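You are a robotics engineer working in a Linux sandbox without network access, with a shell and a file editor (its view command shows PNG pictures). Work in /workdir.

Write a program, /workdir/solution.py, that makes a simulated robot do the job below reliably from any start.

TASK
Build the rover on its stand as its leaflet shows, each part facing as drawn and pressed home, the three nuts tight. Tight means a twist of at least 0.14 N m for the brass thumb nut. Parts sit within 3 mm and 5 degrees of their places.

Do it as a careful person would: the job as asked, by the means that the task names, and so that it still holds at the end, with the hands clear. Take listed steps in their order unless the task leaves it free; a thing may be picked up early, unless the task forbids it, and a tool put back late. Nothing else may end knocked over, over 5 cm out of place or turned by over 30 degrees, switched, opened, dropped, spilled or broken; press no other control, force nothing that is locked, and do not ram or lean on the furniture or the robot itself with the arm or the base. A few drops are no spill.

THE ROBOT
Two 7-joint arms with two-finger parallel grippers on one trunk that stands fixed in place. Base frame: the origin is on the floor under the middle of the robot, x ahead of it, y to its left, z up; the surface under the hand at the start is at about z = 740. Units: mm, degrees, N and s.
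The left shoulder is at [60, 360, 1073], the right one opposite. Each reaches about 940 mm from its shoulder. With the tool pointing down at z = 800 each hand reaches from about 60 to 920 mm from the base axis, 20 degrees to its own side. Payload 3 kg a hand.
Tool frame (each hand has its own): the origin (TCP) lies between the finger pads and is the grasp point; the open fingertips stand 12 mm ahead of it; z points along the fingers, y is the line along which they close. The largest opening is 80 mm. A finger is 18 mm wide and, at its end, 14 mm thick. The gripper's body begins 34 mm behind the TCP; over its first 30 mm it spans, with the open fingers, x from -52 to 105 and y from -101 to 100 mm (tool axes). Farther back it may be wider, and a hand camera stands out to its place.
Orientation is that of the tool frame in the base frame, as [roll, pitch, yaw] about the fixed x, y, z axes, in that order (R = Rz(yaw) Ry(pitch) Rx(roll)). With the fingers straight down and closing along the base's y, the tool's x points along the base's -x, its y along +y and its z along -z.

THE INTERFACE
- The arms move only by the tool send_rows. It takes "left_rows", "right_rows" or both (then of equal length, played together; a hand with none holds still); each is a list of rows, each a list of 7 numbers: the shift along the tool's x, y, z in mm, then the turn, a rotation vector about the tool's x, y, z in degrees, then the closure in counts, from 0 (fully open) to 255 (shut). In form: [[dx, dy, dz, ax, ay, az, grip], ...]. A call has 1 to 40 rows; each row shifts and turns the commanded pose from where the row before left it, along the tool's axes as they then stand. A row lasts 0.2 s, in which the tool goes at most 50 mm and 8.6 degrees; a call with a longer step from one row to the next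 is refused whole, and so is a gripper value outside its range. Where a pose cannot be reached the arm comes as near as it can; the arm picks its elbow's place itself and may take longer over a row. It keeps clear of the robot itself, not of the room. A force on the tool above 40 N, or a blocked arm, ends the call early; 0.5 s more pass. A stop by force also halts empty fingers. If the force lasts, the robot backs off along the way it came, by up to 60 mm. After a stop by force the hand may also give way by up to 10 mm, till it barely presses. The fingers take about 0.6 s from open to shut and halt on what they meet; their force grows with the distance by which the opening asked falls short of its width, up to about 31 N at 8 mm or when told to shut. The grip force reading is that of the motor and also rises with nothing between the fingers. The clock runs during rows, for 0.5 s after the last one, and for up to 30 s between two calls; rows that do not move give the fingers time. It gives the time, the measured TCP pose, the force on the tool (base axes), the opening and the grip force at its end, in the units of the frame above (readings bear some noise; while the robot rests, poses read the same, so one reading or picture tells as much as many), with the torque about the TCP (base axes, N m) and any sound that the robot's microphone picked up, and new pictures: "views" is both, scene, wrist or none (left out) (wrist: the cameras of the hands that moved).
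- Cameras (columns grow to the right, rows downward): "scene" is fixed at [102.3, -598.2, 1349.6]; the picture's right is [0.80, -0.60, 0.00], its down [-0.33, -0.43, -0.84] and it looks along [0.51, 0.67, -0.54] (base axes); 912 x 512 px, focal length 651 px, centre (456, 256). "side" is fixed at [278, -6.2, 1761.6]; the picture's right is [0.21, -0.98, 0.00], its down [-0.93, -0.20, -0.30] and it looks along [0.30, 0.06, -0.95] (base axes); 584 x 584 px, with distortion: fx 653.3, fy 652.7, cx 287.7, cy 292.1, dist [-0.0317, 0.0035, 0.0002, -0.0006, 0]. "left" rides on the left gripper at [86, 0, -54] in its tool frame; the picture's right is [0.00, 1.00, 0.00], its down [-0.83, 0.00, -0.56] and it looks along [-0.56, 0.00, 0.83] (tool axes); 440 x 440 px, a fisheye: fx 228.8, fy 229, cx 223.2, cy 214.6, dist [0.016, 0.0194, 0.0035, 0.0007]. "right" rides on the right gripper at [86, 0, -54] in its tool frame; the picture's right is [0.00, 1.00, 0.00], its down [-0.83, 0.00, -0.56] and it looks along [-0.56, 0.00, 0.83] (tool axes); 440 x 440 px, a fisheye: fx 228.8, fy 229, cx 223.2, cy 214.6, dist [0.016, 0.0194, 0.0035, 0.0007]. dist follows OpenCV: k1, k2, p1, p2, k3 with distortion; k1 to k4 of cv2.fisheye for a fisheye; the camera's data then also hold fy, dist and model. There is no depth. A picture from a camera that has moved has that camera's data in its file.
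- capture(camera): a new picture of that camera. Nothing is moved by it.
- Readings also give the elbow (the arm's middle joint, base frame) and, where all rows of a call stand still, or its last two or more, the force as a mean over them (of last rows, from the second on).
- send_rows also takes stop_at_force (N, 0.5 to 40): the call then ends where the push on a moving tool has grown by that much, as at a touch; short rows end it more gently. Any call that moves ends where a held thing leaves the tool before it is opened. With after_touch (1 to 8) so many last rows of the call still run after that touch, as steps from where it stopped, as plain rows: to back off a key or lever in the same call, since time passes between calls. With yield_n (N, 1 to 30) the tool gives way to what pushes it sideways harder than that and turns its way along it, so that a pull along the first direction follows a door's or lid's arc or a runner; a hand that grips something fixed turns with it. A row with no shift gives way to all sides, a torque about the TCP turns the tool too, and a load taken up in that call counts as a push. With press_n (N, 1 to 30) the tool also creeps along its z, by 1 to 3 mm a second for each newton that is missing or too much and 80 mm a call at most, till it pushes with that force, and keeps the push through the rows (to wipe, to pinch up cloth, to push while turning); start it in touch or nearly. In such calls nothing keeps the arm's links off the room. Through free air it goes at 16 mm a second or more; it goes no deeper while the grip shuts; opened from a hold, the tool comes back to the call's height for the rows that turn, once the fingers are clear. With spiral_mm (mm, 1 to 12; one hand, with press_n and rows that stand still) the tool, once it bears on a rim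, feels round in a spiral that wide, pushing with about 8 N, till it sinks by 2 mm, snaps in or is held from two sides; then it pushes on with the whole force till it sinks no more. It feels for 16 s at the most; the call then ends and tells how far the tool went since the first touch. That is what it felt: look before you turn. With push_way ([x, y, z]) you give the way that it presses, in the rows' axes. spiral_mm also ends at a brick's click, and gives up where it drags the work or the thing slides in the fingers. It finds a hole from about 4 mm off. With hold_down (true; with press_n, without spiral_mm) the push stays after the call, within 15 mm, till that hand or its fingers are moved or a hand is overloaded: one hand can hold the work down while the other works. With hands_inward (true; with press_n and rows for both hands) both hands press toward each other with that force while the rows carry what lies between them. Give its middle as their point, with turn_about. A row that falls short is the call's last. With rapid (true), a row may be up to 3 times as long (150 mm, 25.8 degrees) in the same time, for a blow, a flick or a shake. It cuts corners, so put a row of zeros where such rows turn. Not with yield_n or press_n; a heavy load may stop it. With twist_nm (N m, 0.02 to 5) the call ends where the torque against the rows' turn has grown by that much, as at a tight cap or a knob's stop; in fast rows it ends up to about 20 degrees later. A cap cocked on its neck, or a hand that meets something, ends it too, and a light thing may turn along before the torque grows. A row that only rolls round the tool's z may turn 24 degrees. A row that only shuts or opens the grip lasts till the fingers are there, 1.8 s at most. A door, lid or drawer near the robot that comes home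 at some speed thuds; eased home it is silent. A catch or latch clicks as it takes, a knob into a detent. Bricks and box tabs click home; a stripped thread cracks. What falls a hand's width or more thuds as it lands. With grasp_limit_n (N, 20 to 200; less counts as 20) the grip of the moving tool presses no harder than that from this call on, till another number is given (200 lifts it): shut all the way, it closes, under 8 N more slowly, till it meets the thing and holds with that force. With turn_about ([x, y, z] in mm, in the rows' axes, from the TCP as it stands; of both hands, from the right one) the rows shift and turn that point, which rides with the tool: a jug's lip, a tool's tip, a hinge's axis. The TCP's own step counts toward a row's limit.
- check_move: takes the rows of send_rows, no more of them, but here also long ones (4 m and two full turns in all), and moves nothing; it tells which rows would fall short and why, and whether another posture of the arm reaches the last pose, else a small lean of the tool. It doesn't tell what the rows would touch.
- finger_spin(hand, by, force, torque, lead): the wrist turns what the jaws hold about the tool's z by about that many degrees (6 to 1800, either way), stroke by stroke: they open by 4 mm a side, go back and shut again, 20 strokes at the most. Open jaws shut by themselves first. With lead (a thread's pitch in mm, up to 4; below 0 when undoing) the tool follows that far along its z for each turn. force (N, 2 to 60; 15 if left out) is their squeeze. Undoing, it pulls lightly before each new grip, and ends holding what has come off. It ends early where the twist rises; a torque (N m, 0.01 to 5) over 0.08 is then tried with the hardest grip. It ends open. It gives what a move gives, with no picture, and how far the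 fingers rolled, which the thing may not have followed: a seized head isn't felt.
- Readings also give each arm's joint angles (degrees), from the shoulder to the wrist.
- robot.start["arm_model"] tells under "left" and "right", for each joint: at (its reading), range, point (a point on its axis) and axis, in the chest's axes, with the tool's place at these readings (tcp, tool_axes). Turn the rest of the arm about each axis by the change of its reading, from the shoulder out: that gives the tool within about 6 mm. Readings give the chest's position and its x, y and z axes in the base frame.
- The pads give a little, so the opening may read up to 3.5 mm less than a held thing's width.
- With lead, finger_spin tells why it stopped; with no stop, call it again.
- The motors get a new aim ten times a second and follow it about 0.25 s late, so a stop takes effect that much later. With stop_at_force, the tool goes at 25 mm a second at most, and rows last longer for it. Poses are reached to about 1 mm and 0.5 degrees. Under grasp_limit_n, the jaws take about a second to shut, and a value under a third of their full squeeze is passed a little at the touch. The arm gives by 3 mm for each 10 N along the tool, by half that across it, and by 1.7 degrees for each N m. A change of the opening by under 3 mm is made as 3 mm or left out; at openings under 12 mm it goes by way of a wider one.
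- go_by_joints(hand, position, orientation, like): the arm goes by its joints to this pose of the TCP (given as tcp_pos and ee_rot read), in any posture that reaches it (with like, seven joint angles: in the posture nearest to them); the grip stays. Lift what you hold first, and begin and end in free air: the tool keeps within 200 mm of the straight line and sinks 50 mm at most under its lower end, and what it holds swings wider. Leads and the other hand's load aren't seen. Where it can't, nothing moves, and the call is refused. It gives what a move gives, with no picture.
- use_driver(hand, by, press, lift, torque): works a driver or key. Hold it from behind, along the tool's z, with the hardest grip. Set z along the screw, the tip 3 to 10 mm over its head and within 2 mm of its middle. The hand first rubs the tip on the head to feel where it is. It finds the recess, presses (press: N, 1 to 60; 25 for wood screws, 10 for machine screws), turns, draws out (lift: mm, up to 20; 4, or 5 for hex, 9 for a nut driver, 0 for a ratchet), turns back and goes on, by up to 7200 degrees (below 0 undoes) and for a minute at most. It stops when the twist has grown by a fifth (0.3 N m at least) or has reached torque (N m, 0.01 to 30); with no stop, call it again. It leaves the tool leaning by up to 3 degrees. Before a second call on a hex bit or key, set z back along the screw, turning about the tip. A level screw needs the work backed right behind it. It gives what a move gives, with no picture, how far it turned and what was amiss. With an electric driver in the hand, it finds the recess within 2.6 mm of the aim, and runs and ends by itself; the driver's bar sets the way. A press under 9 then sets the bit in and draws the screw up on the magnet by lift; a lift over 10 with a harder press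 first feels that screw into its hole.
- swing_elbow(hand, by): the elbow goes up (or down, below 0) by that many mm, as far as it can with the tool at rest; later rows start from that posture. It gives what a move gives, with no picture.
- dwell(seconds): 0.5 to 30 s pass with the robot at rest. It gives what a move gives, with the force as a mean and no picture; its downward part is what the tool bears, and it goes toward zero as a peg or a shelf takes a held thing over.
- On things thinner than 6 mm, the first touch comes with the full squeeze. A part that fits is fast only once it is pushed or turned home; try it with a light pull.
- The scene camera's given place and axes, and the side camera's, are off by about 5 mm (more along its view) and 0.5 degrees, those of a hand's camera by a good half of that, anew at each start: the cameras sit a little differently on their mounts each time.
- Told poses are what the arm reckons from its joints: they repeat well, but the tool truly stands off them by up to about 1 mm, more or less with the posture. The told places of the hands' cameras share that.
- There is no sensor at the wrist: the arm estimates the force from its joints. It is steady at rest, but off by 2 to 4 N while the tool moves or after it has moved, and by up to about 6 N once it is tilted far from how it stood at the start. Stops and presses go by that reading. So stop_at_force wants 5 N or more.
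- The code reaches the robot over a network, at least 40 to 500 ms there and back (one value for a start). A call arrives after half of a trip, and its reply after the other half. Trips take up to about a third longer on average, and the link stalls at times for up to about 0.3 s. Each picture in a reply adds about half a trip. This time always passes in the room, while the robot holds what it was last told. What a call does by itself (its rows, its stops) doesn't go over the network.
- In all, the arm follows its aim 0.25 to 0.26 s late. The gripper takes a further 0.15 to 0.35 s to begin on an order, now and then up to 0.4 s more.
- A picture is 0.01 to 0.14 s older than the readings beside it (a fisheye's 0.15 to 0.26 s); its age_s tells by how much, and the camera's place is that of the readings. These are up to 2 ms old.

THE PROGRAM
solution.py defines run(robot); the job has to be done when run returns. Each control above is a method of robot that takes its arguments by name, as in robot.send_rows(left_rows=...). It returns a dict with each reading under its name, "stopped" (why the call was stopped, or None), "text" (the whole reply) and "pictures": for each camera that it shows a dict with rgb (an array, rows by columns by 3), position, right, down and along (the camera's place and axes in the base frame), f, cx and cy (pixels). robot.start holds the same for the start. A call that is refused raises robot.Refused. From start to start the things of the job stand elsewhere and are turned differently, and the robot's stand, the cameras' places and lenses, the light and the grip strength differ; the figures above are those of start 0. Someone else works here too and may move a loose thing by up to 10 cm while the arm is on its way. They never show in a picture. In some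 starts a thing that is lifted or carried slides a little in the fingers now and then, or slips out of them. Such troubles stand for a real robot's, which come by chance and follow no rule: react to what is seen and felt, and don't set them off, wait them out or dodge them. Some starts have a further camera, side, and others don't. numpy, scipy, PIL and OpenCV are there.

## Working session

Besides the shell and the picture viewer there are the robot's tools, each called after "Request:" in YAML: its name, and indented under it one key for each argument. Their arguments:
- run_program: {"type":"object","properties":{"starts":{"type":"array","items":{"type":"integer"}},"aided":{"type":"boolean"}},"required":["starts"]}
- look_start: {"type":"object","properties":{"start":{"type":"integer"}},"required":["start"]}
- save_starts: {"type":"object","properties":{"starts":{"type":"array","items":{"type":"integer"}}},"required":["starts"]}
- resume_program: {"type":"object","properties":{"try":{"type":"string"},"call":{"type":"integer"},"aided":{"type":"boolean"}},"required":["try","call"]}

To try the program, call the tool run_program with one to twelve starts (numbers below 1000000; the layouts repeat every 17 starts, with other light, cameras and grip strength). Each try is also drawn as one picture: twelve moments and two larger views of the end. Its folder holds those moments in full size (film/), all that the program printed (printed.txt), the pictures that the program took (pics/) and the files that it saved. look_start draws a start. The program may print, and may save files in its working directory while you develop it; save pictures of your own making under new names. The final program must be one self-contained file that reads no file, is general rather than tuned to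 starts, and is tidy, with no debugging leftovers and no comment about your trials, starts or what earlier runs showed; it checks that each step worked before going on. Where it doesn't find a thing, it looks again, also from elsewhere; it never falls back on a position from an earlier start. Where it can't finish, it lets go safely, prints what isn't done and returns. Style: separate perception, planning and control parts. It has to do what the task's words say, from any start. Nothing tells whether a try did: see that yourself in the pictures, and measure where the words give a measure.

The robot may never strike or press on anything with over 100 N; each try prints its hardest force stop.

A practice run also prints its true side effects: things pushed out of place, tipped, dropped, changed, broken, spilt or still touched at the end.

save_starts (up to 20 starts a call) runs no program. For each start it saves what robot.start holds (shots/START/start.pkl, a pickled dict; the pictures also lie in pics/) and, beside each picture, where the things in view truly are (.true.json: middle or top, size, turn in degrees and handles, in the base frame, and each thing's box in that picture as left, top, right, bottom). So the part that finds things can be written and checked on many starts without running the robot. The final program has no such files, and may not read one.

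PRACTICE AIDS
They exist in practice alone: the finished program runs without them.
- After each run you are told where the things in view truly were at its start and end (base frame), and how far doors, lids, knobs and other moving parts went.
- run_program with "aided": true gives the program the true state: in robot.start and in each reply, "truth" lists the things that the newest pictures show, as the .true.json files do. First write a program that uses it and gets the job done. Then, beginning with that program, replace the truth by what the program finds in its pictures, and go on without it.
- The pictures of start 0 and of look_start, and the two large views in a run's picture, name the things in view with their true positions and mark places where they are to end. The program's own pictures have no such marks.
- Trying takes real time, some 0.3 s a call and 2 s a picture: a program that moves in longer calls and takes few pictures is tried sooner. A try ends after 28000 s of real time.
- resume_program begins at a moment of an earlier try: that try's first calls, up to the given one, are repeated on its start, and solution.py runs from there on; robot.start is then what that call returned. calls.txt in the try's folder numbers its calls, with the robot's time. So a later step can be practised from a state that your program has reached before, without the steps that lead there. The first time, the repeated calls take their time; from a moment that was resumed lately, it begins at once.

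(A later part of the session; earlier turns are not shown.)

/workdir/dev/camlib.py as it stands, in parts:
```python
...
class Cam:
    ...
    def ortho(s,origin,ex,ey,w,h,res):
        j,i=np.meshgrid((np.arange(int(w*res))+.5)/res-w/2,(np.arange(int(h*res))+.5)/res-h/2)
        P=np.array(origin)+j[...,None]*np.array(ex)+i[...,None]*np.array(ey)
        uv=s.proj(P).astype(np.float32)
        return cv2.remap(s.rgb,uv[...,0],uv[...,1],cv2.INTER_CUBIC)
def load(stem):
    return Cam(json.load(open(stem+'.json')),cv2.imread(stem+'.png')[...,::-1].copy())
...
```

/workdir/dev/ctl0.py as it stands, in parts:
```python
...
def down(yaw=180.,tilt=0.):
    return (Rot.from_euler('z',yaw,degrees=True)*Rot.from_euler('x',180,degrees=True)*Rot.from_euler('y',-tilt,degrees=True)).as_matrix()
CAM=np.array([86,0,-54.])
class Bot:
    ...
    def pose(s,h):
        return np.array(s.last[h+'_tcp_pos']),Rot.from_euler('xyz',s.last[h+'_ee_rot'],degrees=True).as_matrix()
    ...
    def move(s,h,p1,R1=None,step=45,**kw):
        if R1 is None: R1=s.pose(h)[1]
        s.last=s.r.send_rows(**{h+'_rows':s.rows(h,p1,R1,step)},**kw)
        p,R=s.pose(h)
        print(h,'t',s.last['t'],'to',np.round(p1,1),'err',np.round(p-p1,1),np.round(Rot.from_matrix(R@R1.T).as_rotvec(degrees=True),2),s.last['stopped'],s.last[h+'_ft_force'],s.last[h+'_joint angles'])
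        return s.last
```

Request:
run_program:
  starts: [0]

```text
start 0: the program ran to its end; ended at 16 s after 11 calls; force stops 0; side effects: none; picture: runs/003_start0/film.png
truly, at the start (base frame, mm): controller deck middle [739.0, 272.0, 750.0], turned -91.0 degrees; spacer sleeve middle [620.0, -192.0, 754.0], turned -126.0 degrees; spacer sleeve middle [525.0, 17.0, 754.0], turned -173.0 degrees; spacer sleeve middle [548.0, 172.0, 754.0], turned 18.0 degrees; yellow gear motor middle [613.0, 308.0, 751.0], turned 98.0 degrees; rover wheel middle [606.0, 195.0, 771.0], turned 0.0 degrees; battery middle [539.0, 302.0, 747.0], turned -74.0 degrees; blue gear motor middle [493.0, -108.0, 751.0], turned -42.0 degrees; rover wheel middle [606.0, -135.0, 771.0], turned -180.0 degrees; battery middle [475.0, 159.0, 747.0], turned -117.0 degrees; brass thumb nut middle [751.0, -111.0, 748.0], turned -59.0 degrees; brass thumb nut middle [491.0, -251.0, 748.0], turned 114.0 degrees; brass thumb nut middle [685.0, -128.0, 748.0], turned -168.0 degrees; driver module middle [757.0, -258.0, 750.0], turned -96.0 degrees; radio module middle [574.0, -77.0, 760.0], turned 115.0 degrees; range sensor middle [518.0, 91.0, 754.0], turned -136.0 degrees
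truly, at the end (base frame, mm): controller deck middle [739.0, 272.0, 750.0], turned -91.0 degrees; spacer sleeve middle [620.0, -192.0, 754.0], turned -126.0 degrees; spacer sleeve middle [525.0, 17.0, 754.0], turned -173.0 degrees; spacer sleeve middle [548.0, 172.0, 754.0], turned 18.0 degrees; yellow gear motor middle [613.0, 308.0, 751.0], turned 98.0 degrees; rover wheel middle [606.0, 195.0, 771.0], turned 0.0 degrees; battery middle [539.0, 302.0, 747.0], turned -74.0 degrees; blue gear motor middle [493.0, -108.0, 751.0], turned -42.0 degrees; rover wheel middle [606.0, -135.0, 771.0], turned -180.0 degrees; battery middle [475.0, 159.0, 747.0], turned -117.0 degrees; brass thumb nut middle [751.0, -111.0, 748.0], turned -59.0 degrees; brass thumb nut middle [491.0, -251.0, 748.0], turned 114.0 degrees; brass thumb nut middle [685.0, -128.0, 748.0], turned -168.0 degrees; driver module middle [757.0, -258.0, 750.0], turned -96.0 degrees; radio module middle [574.0, -77.0, 760.0], turned 115.0 degrees; range sensor middle [518.0, 91.0, 754.0], turned -136.0 degrees
 t 1.4 to [ 450  420 1090] err [-0.6 -0.1  0.4] [-0.2  0.   0. ] None [-1.0, -1.2, 1.0] [-2.8, -28.1, -5.5, 143.9, -2.6, 64.1, -6.5]
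[[-6.42787610e-01  1.22464680e-16  7.66044443e-01]
 [ 1.72532166e-16  1.00000000e+00 -1.50946087e-17]
 [-7.66044443e-01  1.22464680e-16 -6.42787610e-01]]
right t 4.0 to [ 945.8  180.  1027.6] err [-105.1 -117.7   12.2] [-0.  16.9  0. ] None [-1.8, -0.3, 2.8] [31.6, 66.7, -1.6, 27.7, -17.8, 57.9, 37.1]
right t 4.9 to [ 945.8   75.  1027.6] err [-103.2  -12.8   12.3] [ 0.07 16.2   0.07] None [-0.1, 0.4, 3.4] [32.1, 66.7, -3.4, 28.0, -16.5, 56.9, 37.1]
right t 6.0 to [ 945.8  -30.  1027.6] err [-70.4  59.8   6.7] [ 0.08 11.2  -0.03] None [1.4, 0.1, 0.0] [31.7, 72.1, -15.2, 22.3, -5.8, 52.2, 33.6]
right t 8.7 to [ 945.8 -135.  1027.6] err [-0.4  0.   1.5] [-0.19 -0.3   0.07] None [1.8, -1.1, 2.5] [4.8, 61.5, 19.7, 48.6, -52.5, 28.1, 44.1]
right t 9.9 to [ 905.3 -135.   947.5] err [ 0.   0.5 -0.3] [ 0.06 -0.2  -0.02] None [0.1, -1.7, 1.2] [5.9, 56.4, 11.1, 65.7, -64.9, 16.8, 64.6]
right t 11.1 to [905.3 -30.  947.5] err [ 0.1 -1.3  1. ] [ 0.   0.2 -0.2] None [1.0, 0.5, 2.1] [15.1, 65.9, 13.1, 48.7, -59.6, 27.5, 60.5]
right t 12.2 to [905.3  75.  947.5] err [ -0.8 -61.7  -0.3] [0.13 0.2  0.15] None [-0.4, 0.2, 1.5] [21.3, 79.1, 15.3, 25.8, -53.2, 35.8, 51.2]
right t 13.0 to [905.3 180.  947.5] err [  -1.1 -165.5    0.3] [ 0.13 -0.    0.05] None [0.4, -1.4, 0.4] [21.9, 80.4, 15.4, 23.5, -52.7, 36.5, 50.4]
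right t 14.3 to [864.8 125.  867.4] err [ 30.1 -93.5  67.3] [0.32 0.2  0.28] None [1.2, -2.1, -0.2] [24.9, 80.6, 7.2, 24.3, -45.3, 35.1, 51.5]
right t 16.0 to [864.8 -80.  867.4] err [-1.1 -0.9  0.6] [ 0.06 -0.2   0.08] None [-0.3, -0.4, 2.0] [21.1, 59.3, -7.2, 69.1, -67.7, 9.8, 83.5]
t: 16.0
left_tcp_pos: [449.9, 419.7, 1089.8]
left_ee_rot: [180.0, 0.0, -180.0]
left_ft_force: [-1.3, 0.9, 0.5]
left_torque: [-0.21, -0.19, 0.07]
left_gripper_width: 80.1
left_gripper_force: 0.1
left_joint angles: [-2.9, -28.0, -5.3, 143.9, -2.8, 64.1, -6.3]
left_elbow: [-16.1, 364.0, 1390.9]
right_tcp_pos: [863.7, -80.9, 868.0]
right_ee_rot: [179.9, 50.2, 180.0]
right_ft_force: [-0.3, -0.4, 2.0]
right_torque: [0.1, 0.05, 0.07]
right_gripper_width: 80.1
right_gripper_force: 0.0
right_joint angles: [21.1, 59.3, -7.2, 69.1, -67.7, 9.8, 83.5]
right_elbow: [355.9, -257.0, 1163.9]
right joints allow a turn about the tool's z of: [120.0, -290.0]
chest position: [-0.1, 0.1, 1073.2]
chest axes: [[1.0, -0.0001, 0.0], [0.0001, 1.0, -0.0001], [0.0, 0.0001, 1.0]]
```

```bash
cd /workdir; ls runs/003_start0 runs/003_start0/pics; cat runs/003_start0/calls.txt | cut -c1-200 | head; cat > dev/mont.py <<'E'
import sys,cv2,numpy as np,os
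def mont(ims,cols,out,labels=None):
    h=max(i.shape[0] for i in ims); w=max(i.shape[1] for i in ims)
    rows=(len(ims)+cols-1)//cols; g=np.zeros((rows*h,cols*w,3),np.uint8)
    for k,i in enumerate(ims):
        i=np.ascontiguousarray(i)
        if labels: cv2.putText(i,str(labels[k]),(3,14),0,.5,(255,0,255),1,cv2.LINE_AA)
        g[k//cols*h:k//cols*h+i.shape[0],k%cols*w:k%cols*w+i.shape[1]]=i
    cv2.imwrite(out,g[...,::-1])
if __name__=='__main__':
    cols=int(sys.argv[1]); sc=float(sys.argv[2]); fs=sys.argv[3:]
    mont([cv2.resize(cv2.imread(f)[...,::-1],None,fx=sc,fy=sc,interpolation=cv2.INTER_CUBIC if sc>1 else cv2.INTER_AREA) for f in fs],cols,'/workdir/pics/m.png',[os.path.basename(f)[:-4] for f in fs])
E
cd dev; python3 - <<'E'
from camlib import *; from mont import mont; import glob
fs=sorted(glob.glob('../runs/003_start0/pics/0*_right.png'))
n=np.array([-.89,0,.45]); up=np.array([.45,0,.89]); ims=[];L=[]
for f in fs[1:]:
    c=load(f[:-4]); s=(c.p-np.array([848,0,740]))@up
    o=np.array([848,c.p[1],740])+up*s
    ims.append(c.ortho(o,[0,-1,0],-up,200,140,3)); L.append(f[-13:])
mont([ims[i] for i in (0,2,3,4,5,6,8,9)],3,'../pics/m.png',[L[i] for i in (0,2,3,4,5,6,8,9)])
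E
```

```text
runs/003_start0:
calls.txt
film
film.png
pics
printed.txt
solution.py

runs/003_start0/pics:
000_left.json
000_left.png
000_right.json
000_right.png
000_scene.json
000_scene.png
000_side.json
000_side.png
002_right.json
002_right.png
003_right.json
003_right.png
004_right.json
004_right.png
006_right.json
006_right.png
007_right.json
007_right.png
008_right.json
008_right.png
010_right.json
010_right.png
011_right.json
011_right.png
012_right.json
012_right.png
013_right.json
013_right.png
1 1.4 s send_rows
2 4.0 s send_rows
3 4.9 s send_rows
4 6.0 s send_rows
5 8.7 s send_rows
6 9.9 s send_rows
7 11.1 s send_rows
8 12.2 s send_rows
9 13.0 s send_rows
10 14.3 s send_rows
```

View /workdir/pics/m.png

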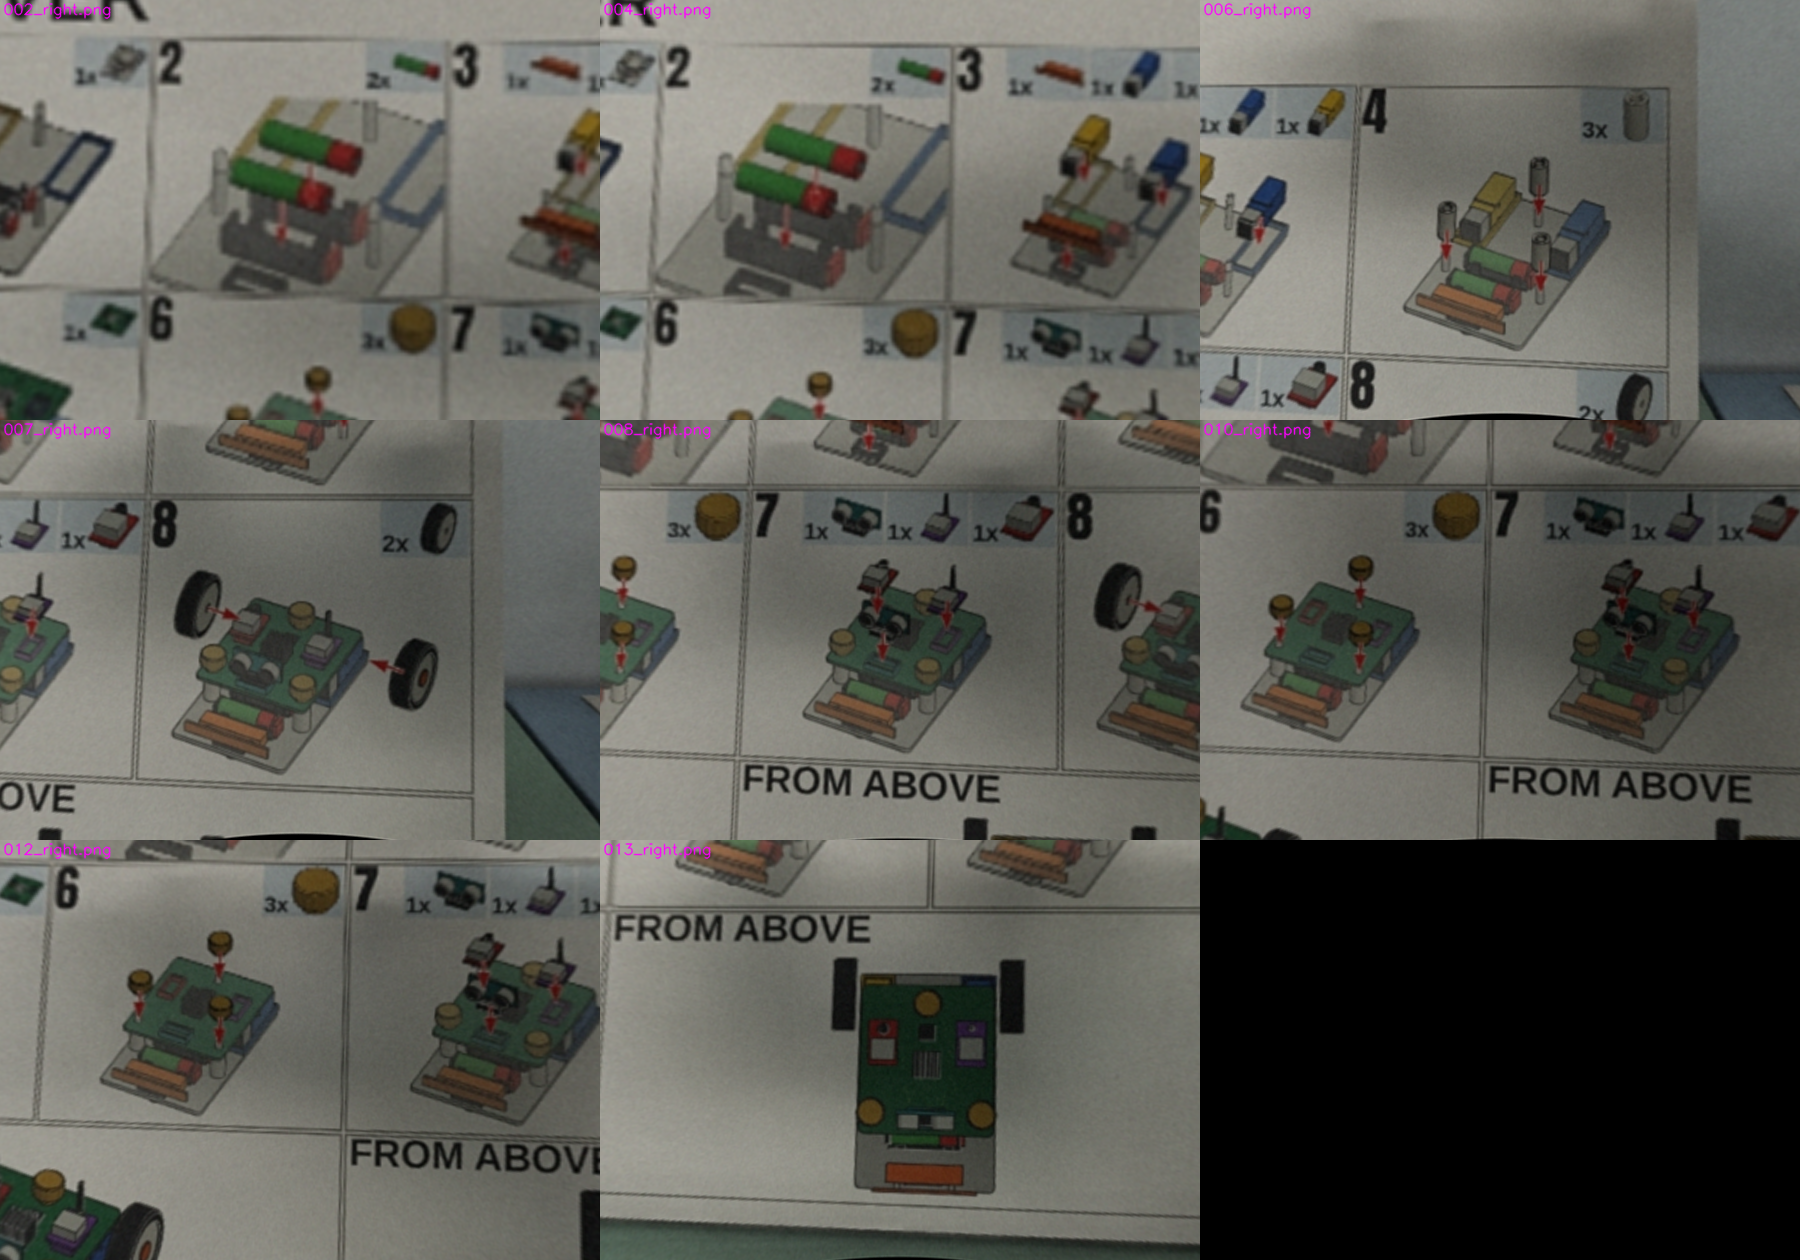

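```bash
cd /workdir; cat > solution.py <<'E'
import sys; sys.path.insert(0,'/workdir/dev')
from ctl0 import *
def run(robot):
    b=Bot(robot)
    def shot(h,c,yaw,tilt=0,tag=''):
        R=down(yaw,tilt); p=np.array(c,float)-R@CAM
        p0,R0=b.pose(h)
        b.move(h,p,R)
        b.move(h,p,R,views='wrist')
    b.move('left',[450,420,1090])
    h='right'
    for c,yaw in [((620,30,890),180),((680,30,890),180),((560,30,890),180),((520,30,890),180),((570,-40,890),225),((650,-60,890),270),((700,-40,890),270),((650,-20,890),270),((590,100,890),135),((640,120,890),90),((640,60,890),90),((620,30,1000),180)]:
        shot(h,c,yaw)
    # parts, right side
    for c,yaw in [((493,-108,865),180),((430,-108,865),180),((493,-180,865),270),((560,-170,880),315),((574,-77,880),180),((520,-77,880),180),((574,-150,880),270),((606,-135,900),180),((606,-220,880),270),((606,-50,880),90),((685,-128,860),180),((620,-192,865),180),((757,-258,850),225),((700,-258,850),180),((757,-320,850),270),((430,-251,835),180),((491,-251,835),180),((525,17,880),180),((450,17,865),180)]:
        shot(h,c,yaw)
    b.move(h,[450,-400,1050],down(180))
    h='left'
    for c,yaw in [((620,30,1000),180),((620,30,890),180),((680,60,890),135),((650,120,890),90),((518,91,880),180),((460,60,880),200),((518,160,880),90),((570,40,890),270),((475,159,860),180),((420,159,860),180),((539,302,850),180),((480,302,850),180),((613,308,860),180),((613,370,860),90),((613,240,880),270),((606,280,880),90),((739,272,870),150),((660,272,880),180),((739,350,870),90),((739,190,870),250),((690,165,880),150),((630,165,880),180),((690,230,880),90),((690,100,880),250)]:
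        shot(h,c,yaw)
E
```

```text
(no output)
```

Request:
run_program:
  starts: [0]

```text
start 0: the program ran to its end; ended at 181 s after 112 calls; force stops 2, the hardest at 48 N; side effects: none; picture: runs/004_start0/film.png
truly, at the start (base frame, mm): controller deck middle [739.0, 272.0, 750.0], turned -91.0 degrees; spacer sleeve middle [620.0, -192.0, 754.0], turned -126.0 degrees; spacer sleeve middle [525.0, 17.0, 754.0], turned -173.0 degrees; spacer sleeve middle [548.0, 172.0, 754.0], turned 18.0 degrees; yellow gear motor middle [613.0, 308.0, 751.0], turned 98.0 degrees; rover wheel middle [606.0, 195.0, 771.0], turned 0.0 degrees; battery middle [539.0, 302.0, 747.0], turned -74.0 degrees; blue gear motor middle [493.0, -108.0, 751.0], turned -42.0 degrees; rover wheel middle [606.0, -135.0, 771.0], turned -180.0 degrees; battery middle [475.0, 159.0, 747.0], turned -117.0 degrees; brass thumb nut middle [751.0, -111.0, 748.0], turned -59.0 degrees; brass thumb nut middle [491.0, -251.0, 748.0], turned 114.0 degrees; brass thumb nut middle [685.0, -128.0, 748.0], turned -168.0 degrees; driver module middle [757.0, -258.0, 750.0], turned -96.0 degrees; radio module middle [574.0, -77.0, 760.0], turned 115.0 degrees; range sensor middle [518.0, 91.0, 754.0], turned -136.0 degrees
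truly, at the end (base frame, mm): controller deck middle [739.0, 272.0, 750.0], turned -91.0 degrees; spacer sleeve middle [620.0, -192.0, 754.0], turned -126.0 degrees; spacer sleeve middle [525.0, 17.0, 754.0], turned -173.0 degrees; spacer sleeve middle [548.0, 172.0, 754.0], turned 18.0 degrees; yellow gear motor middle [613.0, 308.0, 751.0], turned 98.0 degrees; rover wheel middle [605.0, 197.0, 771.0], turned 175.0 degrees; battery middle [539.0, 302.0, 747.0], turned -74.0 degrees; blue gear motor middle [493.0, -108.0, 751.0], turned -42.0 degrees; rover wheel middle [613.0, -97.0, 756.0], turned -112.0 degrees; battery middle [475.0, 159.0, 747.0], turned -117.0 degrees; brass thumb nut middle [751.0, -111.0, 748.0], turned -59.0 degrees; brass thumb nut middle [491.0, -251.0, 748.0], turned 114.0 degrees; brass thumb nut middle [685.0, -128.0, 748.0], turned -168.0 degrees; driver module middle [757.0, -258.0, 750.0], turned -96.0 degrees; radio module middle [574.0, -79.0, 749.0], turned -54.0 degrees; range sensor middle [518.0, 91.0, 754.0], turned -136.0 degrees
] [81.8, 88.0, -84.1, 119.1, 91.0, 83.9, 118.9]
left t 149.3 to [606. 194. 826.] err [ 3.8 84.3 -0.5] [-6.000e-02  1.000e-01 -1.139e+02] None [-0.7, 0.2, 0.1] [81.7, 87.9, -84.1, 119.1, 91.0, 83.9, 118.8]
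left t 150.1 to [813.5 229.  816. ] err [-203.7   49.3    9.5] [-1.400e-01  7.000e-02 -1.739e+02] None [-0.7, 0.2, 0.2] [81.7, 87.9, -84.1, 119.1, 91.0, 83.9, 118.8]
left t 150.9 to [813.5 229.  816. ] err [-203.7   49.3    9.5] [-1.400e-01  7.000e-02 -1.739e+02] None [-0.6, 0.3, 0.2] [81.7, 87.9, -84.1, 119.1, 91.0, 83.9, 118.8]
left t 155.5 to [746. 272. 826.] err [ 0.3 -0.5  0.1] [-0.2  0.  -0.3] None [-1.1, 0.0, 1.9] [58.2, 80.6, -76.3, 87.3, 79.8, 77.0, -27.1]
left t 156.2 to [746. 272. 826.] err [-0.8  0.3 -0.2] [ 0.2 -0.4  0.5] None [0.0, 0.1, 0.0] [58.6, 80.7, -76.4, 87.9, 80.0, 76.5, -26.5]
left t 159.3 to [739. 264. 816.] err [ 0.6 -0.3 -0.3] [-0.2  0.5 -0.2] None [-0.7, -0.2, 2.6] [58.4, 77.8, -72.5, 88.3, 76.6, 73.8, -116.2]
left t 160.0 to [739. 264. 816.] err [-0.4  0.6  0. ] [-0.1 -0.2  0. ] None [1.3, -0.1, 1.4] [58.9, 77.7, -72.5, 89.2, 77.0, 73.0, -116.5]
left t 164.6 to [768.4 270.8 816. ] err [ 0.7 -0.6  0.2] [0.35 0.09 0.2 ] None [-2.2, 0.4, -0.3] [54.1, 84.1, -77.3, 80.0, 81.4, 78.5, 45.9]
left t 165.4 to [768.4 270.8 816. ] err [-0.2  0.4  0.6] [-0.35 -0.09  0.  ] None [-0.9, -0.3, 1.0] [54.1, 83.7, -77.0, 80.5, 81.8, 78.4, 45.2]
left t 168.6 to [764.5 122.  826. ] err [-0.5  0.4 -0.4] [ 0.15  0.26 -0.  ] None [-0.4, 1.0, 1.2] [58.7, 80.8, -72.5, 70.4, 74.9, 77.2, -38.5]
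left t 169.4 to [764.5 122.  826. ] err [-0.7  0.1 -0.5] [-0.19 -0.12  0.1 ] None [0.6, 1.3, 0.4] [59.0, 80.6, -72.4, 71.0, 75.2, 76.7, -38.8]
left t 170.8 to [716. 165. 826.] err [1.  0.1 0.9] [-0.1  0.  -0.2] None [0.4, -1.0, -0.1] [68.0, 78.2, -74.5, 89.3, 77.7, 75.1, -18.3]
left t 171.5 to [716. 165. 826.] err [-0.4 -0.2 -0.5] [-0.   0.1  0.2] None [-0.2, 0.1, 0.2] [68.2, 78.3, -74.5, 89.5, 77.7, 75.0, -17.9]
left t 174.6 to [690. 144. 826.] err [ 0.  -0.1 -0.2] [ 0.2 -0.2 -0.4] None [-0.8, 0.7, 0.7] [72.5, 73.4, -71.3, 94.6, 74.0, 70.6, -107.1]
left t 175.3 to [690. 144. 826.] err [ 0.   0.2 -0.3] [ 0.2 -0.1  0.3] None [-0.2, 0.3, 0.6] [72.4, 73.5, -71.3, 94.6, 74.0, 70.6, -106.4]
left t 180.0 to [719.4 180.8 826. ] err [-0.1 -0.2 -0.8] [-0.13 -0.06 -0.1 ] None [-0.9, -0.6, 0.8] [67.7, 81.1, -77.1, 89.6, 80.9, 77.3, 50.0]
left t 180.8 to [719.4 180.8 826. ] err [0.9 0.4 0.2] [-0.22 -0.02 -0.3 ] None [-0.8, -0.6, 1.4] [67.5, 81.0, -77.1, 89.6, 80.9, 77.4, 49.7]
```

View /workdir/runs/004_start0/film.png

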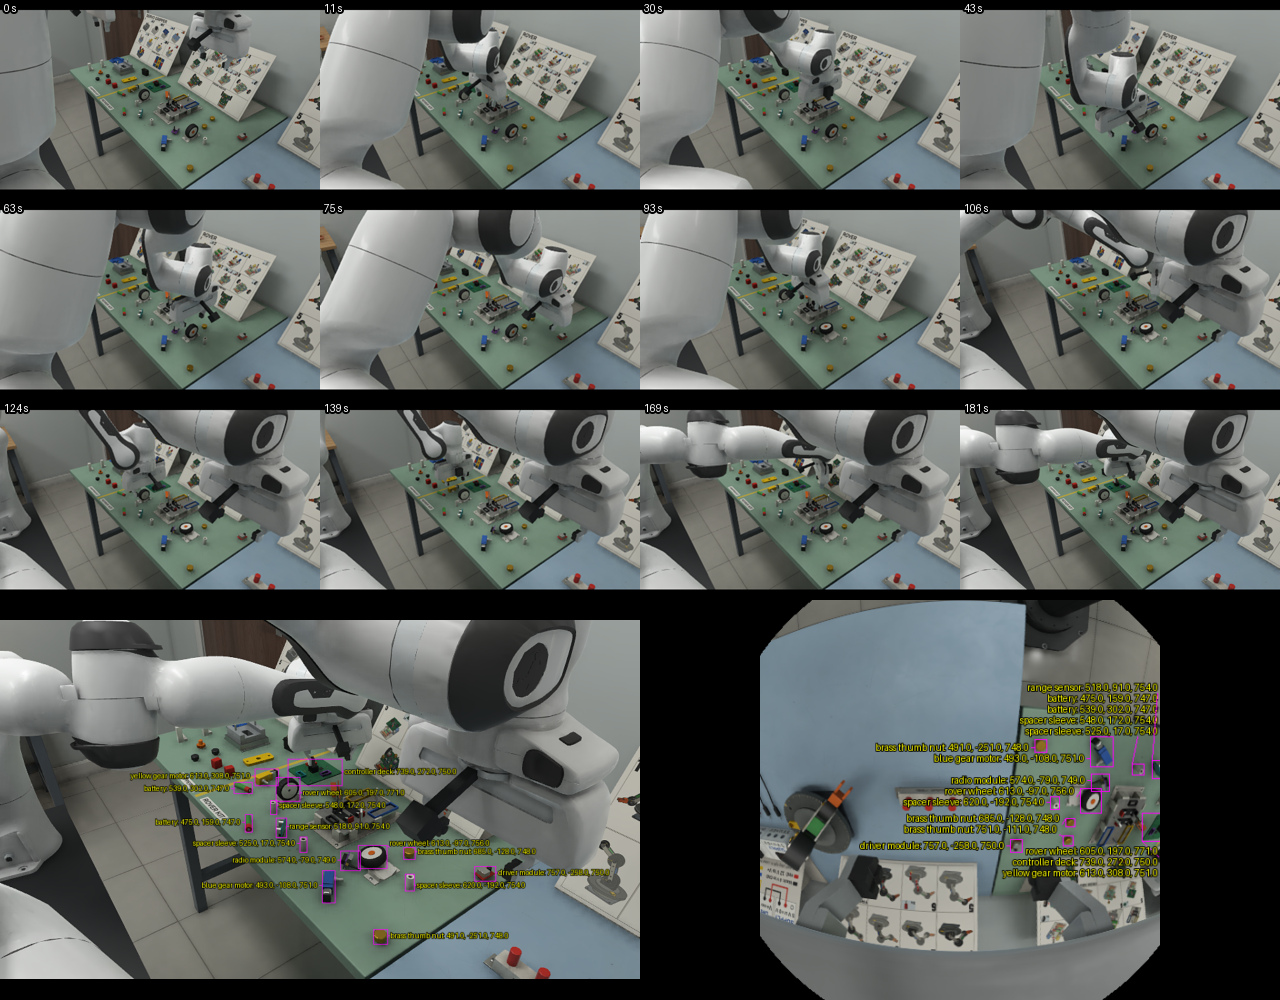

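```bash
cd /workdir; awk 'NR%2==1 || !/None/' runs/004_start0/printed.txt | cut -c1-210 | sed 's/  */ /g' | head -48
```

```text
left t 1.4 to [ 450 420 1090] err [-0.1 -0.4 0.3] [-0.2 0. 0. ] None [-1.2, -1.3, 1.1] [-2.8, -28.1, -5.4, 143.9, -2.6, 64.1, -6.5]
right t 5.6 to [706. 30. 836.] err [-0.5 1.1 -0.2] [-0. -0. 0.1] None [0.0, 1.8, 2.4] [27.4, 54.0, 5.5, 70.7, -5.5, 55.5, 33.7]
right t 7.7 to [766. 30. 836.] err [0.3 0.5 0.1] [-0. -0.1 0. ] None [-0.1, 1.7, -0.3] [27.8, 78.0, 4.4, 26.4, -4.4, 75.6, 29.7]
right t 10.2 to [646. 30. 836.] err [-0.1 0.8 0.5] [-0.4 0.1 0.4] None [0.1, -0.4, -2.0] [29.2, 44.2, 5.5, 88.5, -5.4, 47.9, 36.4]
right t 11.8 to [606. 30. 836.] err [-0.7 1.1 -0.5] [-0.4 0.2 -0.1] None [0.4, 0.7, 1.0] [30.6, 38.9, 5.7, 98.2, -5.5, 43.5, 39.1]
right t 14.4 to [630.8 20.8 836. ] err [-0.4 -0.1 -0.1] [ 0.28 -0. -0.3 ] None [1.5, -1.4, -2.0] [21.6, 41.8, 13.9, 94.4, -12.7, 45.2, -3.6]
right t 16.9 to [650. 26. 836.] err [ 0.8 -0.4 -0.4] [0. 0.2 0. ] None [-1.8, 2.0, -1.4] [15.5, 46.7, 21.6, 87.8, -20.5, 49.5, -45.6]
right t 18.8 to [700. 46. 836.] err [-0.1 0.3 -0.2] [ 0.1 -0.2 -0.1] None [0.9, 1.4, -0.5] [18.8, 56.6, 20.4, 69.1, -20.3, 57.5, -48.3]
right t 20.6 to [650. 66. 836.] err [0.7 0. 0.6] [ 0.4 0.3 -0.1] None [-1.8, 2.1, 0.3] [19.5, 50.6, 21.5, 80.4, -20.2, 52.7, -43.9]
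right t 25.4 to [650.8 39.2 836. ] err [ 0.1 -0.9 0.1] [0.21 0.07 0.1 ] None [-1.9, 1.4, -1.4] [35.5, 45.3, -1.9, 86.3, 2.1, 48.4, 77.6]
right t 28.1 to [640. 34. 836.] err [-0.4 -1.2 -0.8] [-0.3 -0.2 -0.3] None [0.5, -0.1, -0.3] [47.1, 44.6, -15.5, 89.9, 14.2, 47.5, 116.5]
right t 31.3 to [640. -26. 836.] err [ 0. -1.5 0. ] [ 0. 0.1 -0.2] None [-1.3, 1.2, -1.2] [47.2, 40.2, -19.5, 98.7, 18.0, 44.3, 109.2]
right t 35.2 to [706. 30. 946.] err [0. 0.2 0.6] [-0.1 -0.1 0.1] None [-0.6, 0.0, 0.1] [33.4, 45.4, -3.4, 68.9, 2.5, 65.8, 29.9]
right t 38.0 to [ 579. -108. 811.] err [ 0.2 0.6 -0.3] [-0.2 -0.1 0.2] None [-0.8, 0.1, 0.5] [29.8, 29.2, -3.7, 120.8, 3.2, 30.1, 23.6]
right t 39.8 to [ 516. -108. 811.] err [ 0.6 -0.1 -0.8] [-0.5 0.1 0.2] None [0.3, 0.1, -1.0] [32.9, 22.9, -3.6, 132.4, 2.4, 25.1, 27.2]
right t 43.5 to [493. -94. 811.] err [0.1 0.2 0.5] [-0.1 0.2 -0.4] None [1.4, 0.3, -0.6] [17.2, 21.9, 12.9, 134.9, -11.7, 24.4, -49.7]
right t 46.1 to [ 499.2 -109.2 826. ] err [0. 0.1 0.3] [ 0.07 -0.07 -0.4 ] None [0.6, -0.8, -0.3] [5.3, 20.5, 22.4, 135.6, -17.5, 26.3, -92.5]
right t 51.0 to [660. -77. 826.] err [0.3 0.4 0.9] [-0.2 -0.1 -0.3] None [0.3, 1.9, -0.4] [28.9, 38.6, -4.0, 100.4, 3.4, 41.2, 23.5]
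right t 52.9 to [606. -77. 826.] err [-0.2 -0.5 0.2] [0.1 0.3 0.2] None [-0.2, -0.3, -1.1] [30.7, 31.9, -3.4, 112.5, 3.4, 35.9, 24.8]
right t 56.6 to [574. -64. 826.] err [-0.2 0.1 0.2] [ 0.2 0.1 -0.1] None [0.2, 0.0, 0.0] [16.7, 29.8, 13.0, 117.5, -11.3, 33.8, -52.4]
right t 60.4 to [ 692. -135. 846.] err [ 0. 0.2 -0.9] [-0.2 0.2 0.3] None [1.3, -0.8, -2.0] [24.0, 37.8, -4.8, 98.4, 4.1, 44.2, 16.9]
right t 64.2 to [ 606. -134. 826.] err [-0.1 0. -0.7] [ 0.3 -0.1 -0.3] None [0.4, 0.9, -0.7] [10.5, 29.4, 11.7, 118.2, -10.0, 33.1, -60.5]
right t 70.1 to [ 606. -136. 826.] err [-1. -0.9 0.4] [ 0.1 -0.2 -0.2] None [-1.0, -0.4, -0.4] [43.8, 30.6, -21.2, 118.1, 19.1, 34.3, 99.6]
right t 73.9 to [ 771. -128. 806.] err [0. 0. 0.] [-0.1 0.1 -0.2] None [-1.6, 1.9, 0.9] [20.0, 55.4, -2.7, 72.6, 2.8, 52.2, 16.9]
right t 75.9 to [ 706. -192. 811.] err [ 0.3 -0.5 0. ] [ 0. -0.1 0.3] None [-0.7, 1.9, 0.8] [18.6, 40.9, -4.4, 99.0, 4.5, 40.2, 11.5]
right t 78.4 to [ 817.8 -197.2 796. ] err [ 0.2 0.4 -0.1] [-0.14 -0.14 -0.2 ] None [0.5, 0.3, 0.5] [10.0, 63.4, 3.7, 59.4, -4.1, 57.2, -30.9]
right t 81.0 to [ 786. -258. 796.] err [-0.2 -0.6 -0.4] [-0.1 0.4 0.2] None [-0.4, -0.6, -0.2] [11.0, 53.6, -4.0, 77.7, 4.2, 49.2, 5.6]
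right t 84.8 to [ 757. -234. 796.] err [ 0.7 0.4 -0.8] [-0.2 -0.3 -0.3] None [-0.1, 0.6, -0.6] [-0.1, 49.9, 12.7, 86.3, -14.1, 45.1, -71.6]
right t 88.5 to [ 516. -251. 781.] err [-0.8 0.7 0.3] [ 0.1 -0.1 0.3] None [-0.5, -0.8, -0.4] [17.3, 22.1, -3.0, 142.0, 4.3, 15.8, 10.1]
right t 90.3 to [ 577. -251. 781.] err [-0.2 0.8 0. ] [-0. -0.1 -0.2] None [-0.6, -1.0, -1.3] [15.8, 28.0, -3.3, 130.2, 4.1, 21.8, 9.2]
right t 93.1 to [611. 17. 826.] err [ 0.1 0.2 -0.2] [-0. -0. 0.3] None [-0.3, 0.8, -0.1] [36.9, 39.2, -2.8, 99.3, 2.7, 41.5, 32.4]
right t 94.9 to [536. 17. 811.] err [ 0. 0. -0.3] [ 0.1 -0. -0.2] None [0.7, -0.2, -1.3] [40.7, 32.7, -2.3, 114.2, 2.4, 33.0, 36.9]
left t 100.4 to [706. 30. 946.] err [-0.2 0.2 -0.3] [0.1 0.2 0.1] None [-1.7, 0.8, -0.5] [19.1, 39.4, 10.6, 80.1, -7.6, 61.4, 31.1]
left t 102.6 to [706. 30. 836.] err [ 0.9 -0.8 0.4] [0. 0. 0.] None [-1.0, 0.5, 1.2] [20.0, 48.3, 9.2, 81.5, -8.8, 50.9, 31.7]
left t 105.1 to [ 7.408e+02 -8.000e-01 8.360e+02] err [-0. 0.2 0.4] [-0.07 0.07 -0.4 ] None [-0.4, 1.2, 0.1] [17.8, 59.1, 16.4, 63.1, -16.1, 60.0, -10.7]
left t 107.7 to [650. 34. 836.] err [ 0.8 0.2 -0.4] [ 0.1 -0.5 -0.3] None [0.8, 0.2, 0.0] [6.8, 42.4, 25.1, 97.2, -24.1, 45.4, -47.0]
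left t 111.5 to [604. 91. 826.] err [-0.1 0.2 0.5] [-0.2 -0.2 -0. ] None [-0.6, 0.3, -0.2] [17.8, 31.1, 8.5, 114.6, -7.6, 34.6, 31.4]
left t 113.5 to [540.8 89.4 826. ] err [-0.1 -0.1 -1.2] [0.06 0.13 0.2 ] None [-0.3, -0.2, 0.0] [23.7, 24.3, 5.3, 126.6, -4.5, 29.3, 52.7]
left t 117.6 to [518. 74. 826.] err [0.5 0.1 0.4] [ 0.4 0.1 -0.5] None [0.6, 0.3, -0.3] [2.9, 25.9, 27.4, 128.0, -23.5, 31.1, -42.1]
left t 123.6 to [570. 126. 836.] err [-1. 0.4 -0.7] [ 0. -0. 0.3] None [-2.1, 0.0, -0.4] [32.2, 24.1, -7.3, 125.0, 5.8, 31.2, 110.9]
left t 127.4 to [561. 159. 806.] err [ 0.2 0.5 -0.3] [ 0.3 -0.3 -0.5] None [-0.1, -0.1, 1.4] [12.8, 25.8, 8.2, 128.7, -9.1, 25.9, 27.9]
left t 129.1 to [506. 159. 806.] err [-0.1 -0.4 0.6] [-0.1 -0.1 0.2] None [0.7, 1.2, -0.9] [14.1, 20.3, 9.0, 138.8, -8.4, 21.1, 30.6]
left t 131.4 to [625. 302. 796.] err [-49.3 -60.5 4.3] [-0.3 0.3 -0.8] stopped in row 5 (left hand): the force on the tool passed its limit at 40 N (the readings are from after the stop); the commanded pose 
left t 132.3 to [625. 302. 796.] err [-39.7 -47.9 10.7] [-1.69 0.43 -2.29] stopped in row 2 (left hand): the force on the tool passed its limit at 48 N (the readings are from after the stop); the commanded po
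left t 133.3 to [566. 302. 796.] err [-0.7 -2.2 -0.3] [ 0.1 -0.1 0.2] None [-0.3, 0.0, 0.0] [-0.2, 23.9, 6.1, 134.7, -7.0, 21.6, 12.0]
left t 135.2 to [699. 308. 806.] err [ 0.3 -0.6 -0.5] [ 0.2 0.3 -0.4] None [-0.1, 0.5, -1.0] [-0.8, 38.1, 5.8, 105.3, -6.1, 37.2, 8.3]
left t 139.0 to [613. 284. 806.] err [-0.2 -0.2 0.4] [-0.1 -0.2 0.1] None [0.6, 0.4, -0.2] [-17.1, 30.1, 23.4, 124.2, -23.5, 29.7, -65.9]
left t 145.0 to [613. 326. 826.] err [0.5 0.3 1.2] [-0.4 0. -0.2] None [-1.0, -0.9, 0.6] [14.8, 24.7, -10.8, 126.0, 9.7, 30.0, 86.4]
```

```bash
cd /workdir/dev; python3 - <<'E'
from camlib import *; from mont import mont; import glob
fs=sorted(glob.glob('../runs/004_start0/pics/0*.png'))
for f in fs[4:]:
    c=load(f[:-4]); print(f[-13:-4].strip('/'),c.p.round(), round(np.degrees(np.arctan2(c.R[1,2],c.R[0,2]))),end=' | ')
fs=[f for f in fs[4:]]
ims=[cv2.resize(load(fs[i][:-4]).rgb,None,fx=2,fy=2,interpolation=cv2.INTER_CUBIC)[:760] for i in (0,2,5,9)]
mont(ims,2,'../pics/m.png',[fs[i][-13:] for i in (0,2,5,9)])
E
```

```text
003_right [620.  30. 890.] 0 | 006_right [681.  30. 890.] 0 | 008_right [561.  30. 891.] 0 | 011_right [520.  31. 890.] -1 | 013_right [570. -41. 890.] 45 | 016_right [651. -61. 890.] 90 | 018_right [701. -40. 890.] 90 | 020_right [652. -21. 890.] 90 | 023_right [591.  98. 891.] -45 | 025_right [640. 119. 888.] -90 | 028_right [642.  58. 890.] -90 | 030_right [ 621.   30. 1001.] 0 | 033_right [ 494. -108.  865.] 0 | 035_right [ 431. -108.  864.] 0 | 038_right [ 494. -180.  866.] 90 | 040_right [ 561. -171.  880.] 135 | 043_right [575. -76. 881.] -1 | 045_right [521. -78. 881.] 0 | 048_right [ 574. -151.  880.] 90 | 050_right [ 607. -136.  900.] 0 | 053_right [ 606. -221.  879.] 90 | 056_right [606. -51. 881.] -90 | 058_right [ 686. -128.  860.] 0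 | 061_right [ 621. -193.  865.] 0 | 063_right [ 758. -258.  850.] 44 | 066_right [ 701. -259.  850.] 0 | 068_right [ 758. -320.  850.] 89 | 071_right [ 430. -251.  835.] 0 | 073_right [ 491. -250.  835.] 0 | 075_right [525.  16. 880.] 0 | 078_right [451.  17. 865.] 0 | 082_left [ 620.   31. 1000.] 0 | 084_left [620.  30. 890.] 0 | 086_left [680.  60. 890.] -45 | 089_left [650. 120. 890.] -90 | 092_left [519.  91. 881.] 0 | 094_left [460.  60. 881.] 20 | 097_left [518. 161. 880.] -90 | 099_left [570.  40. 891.] 90 | 
```

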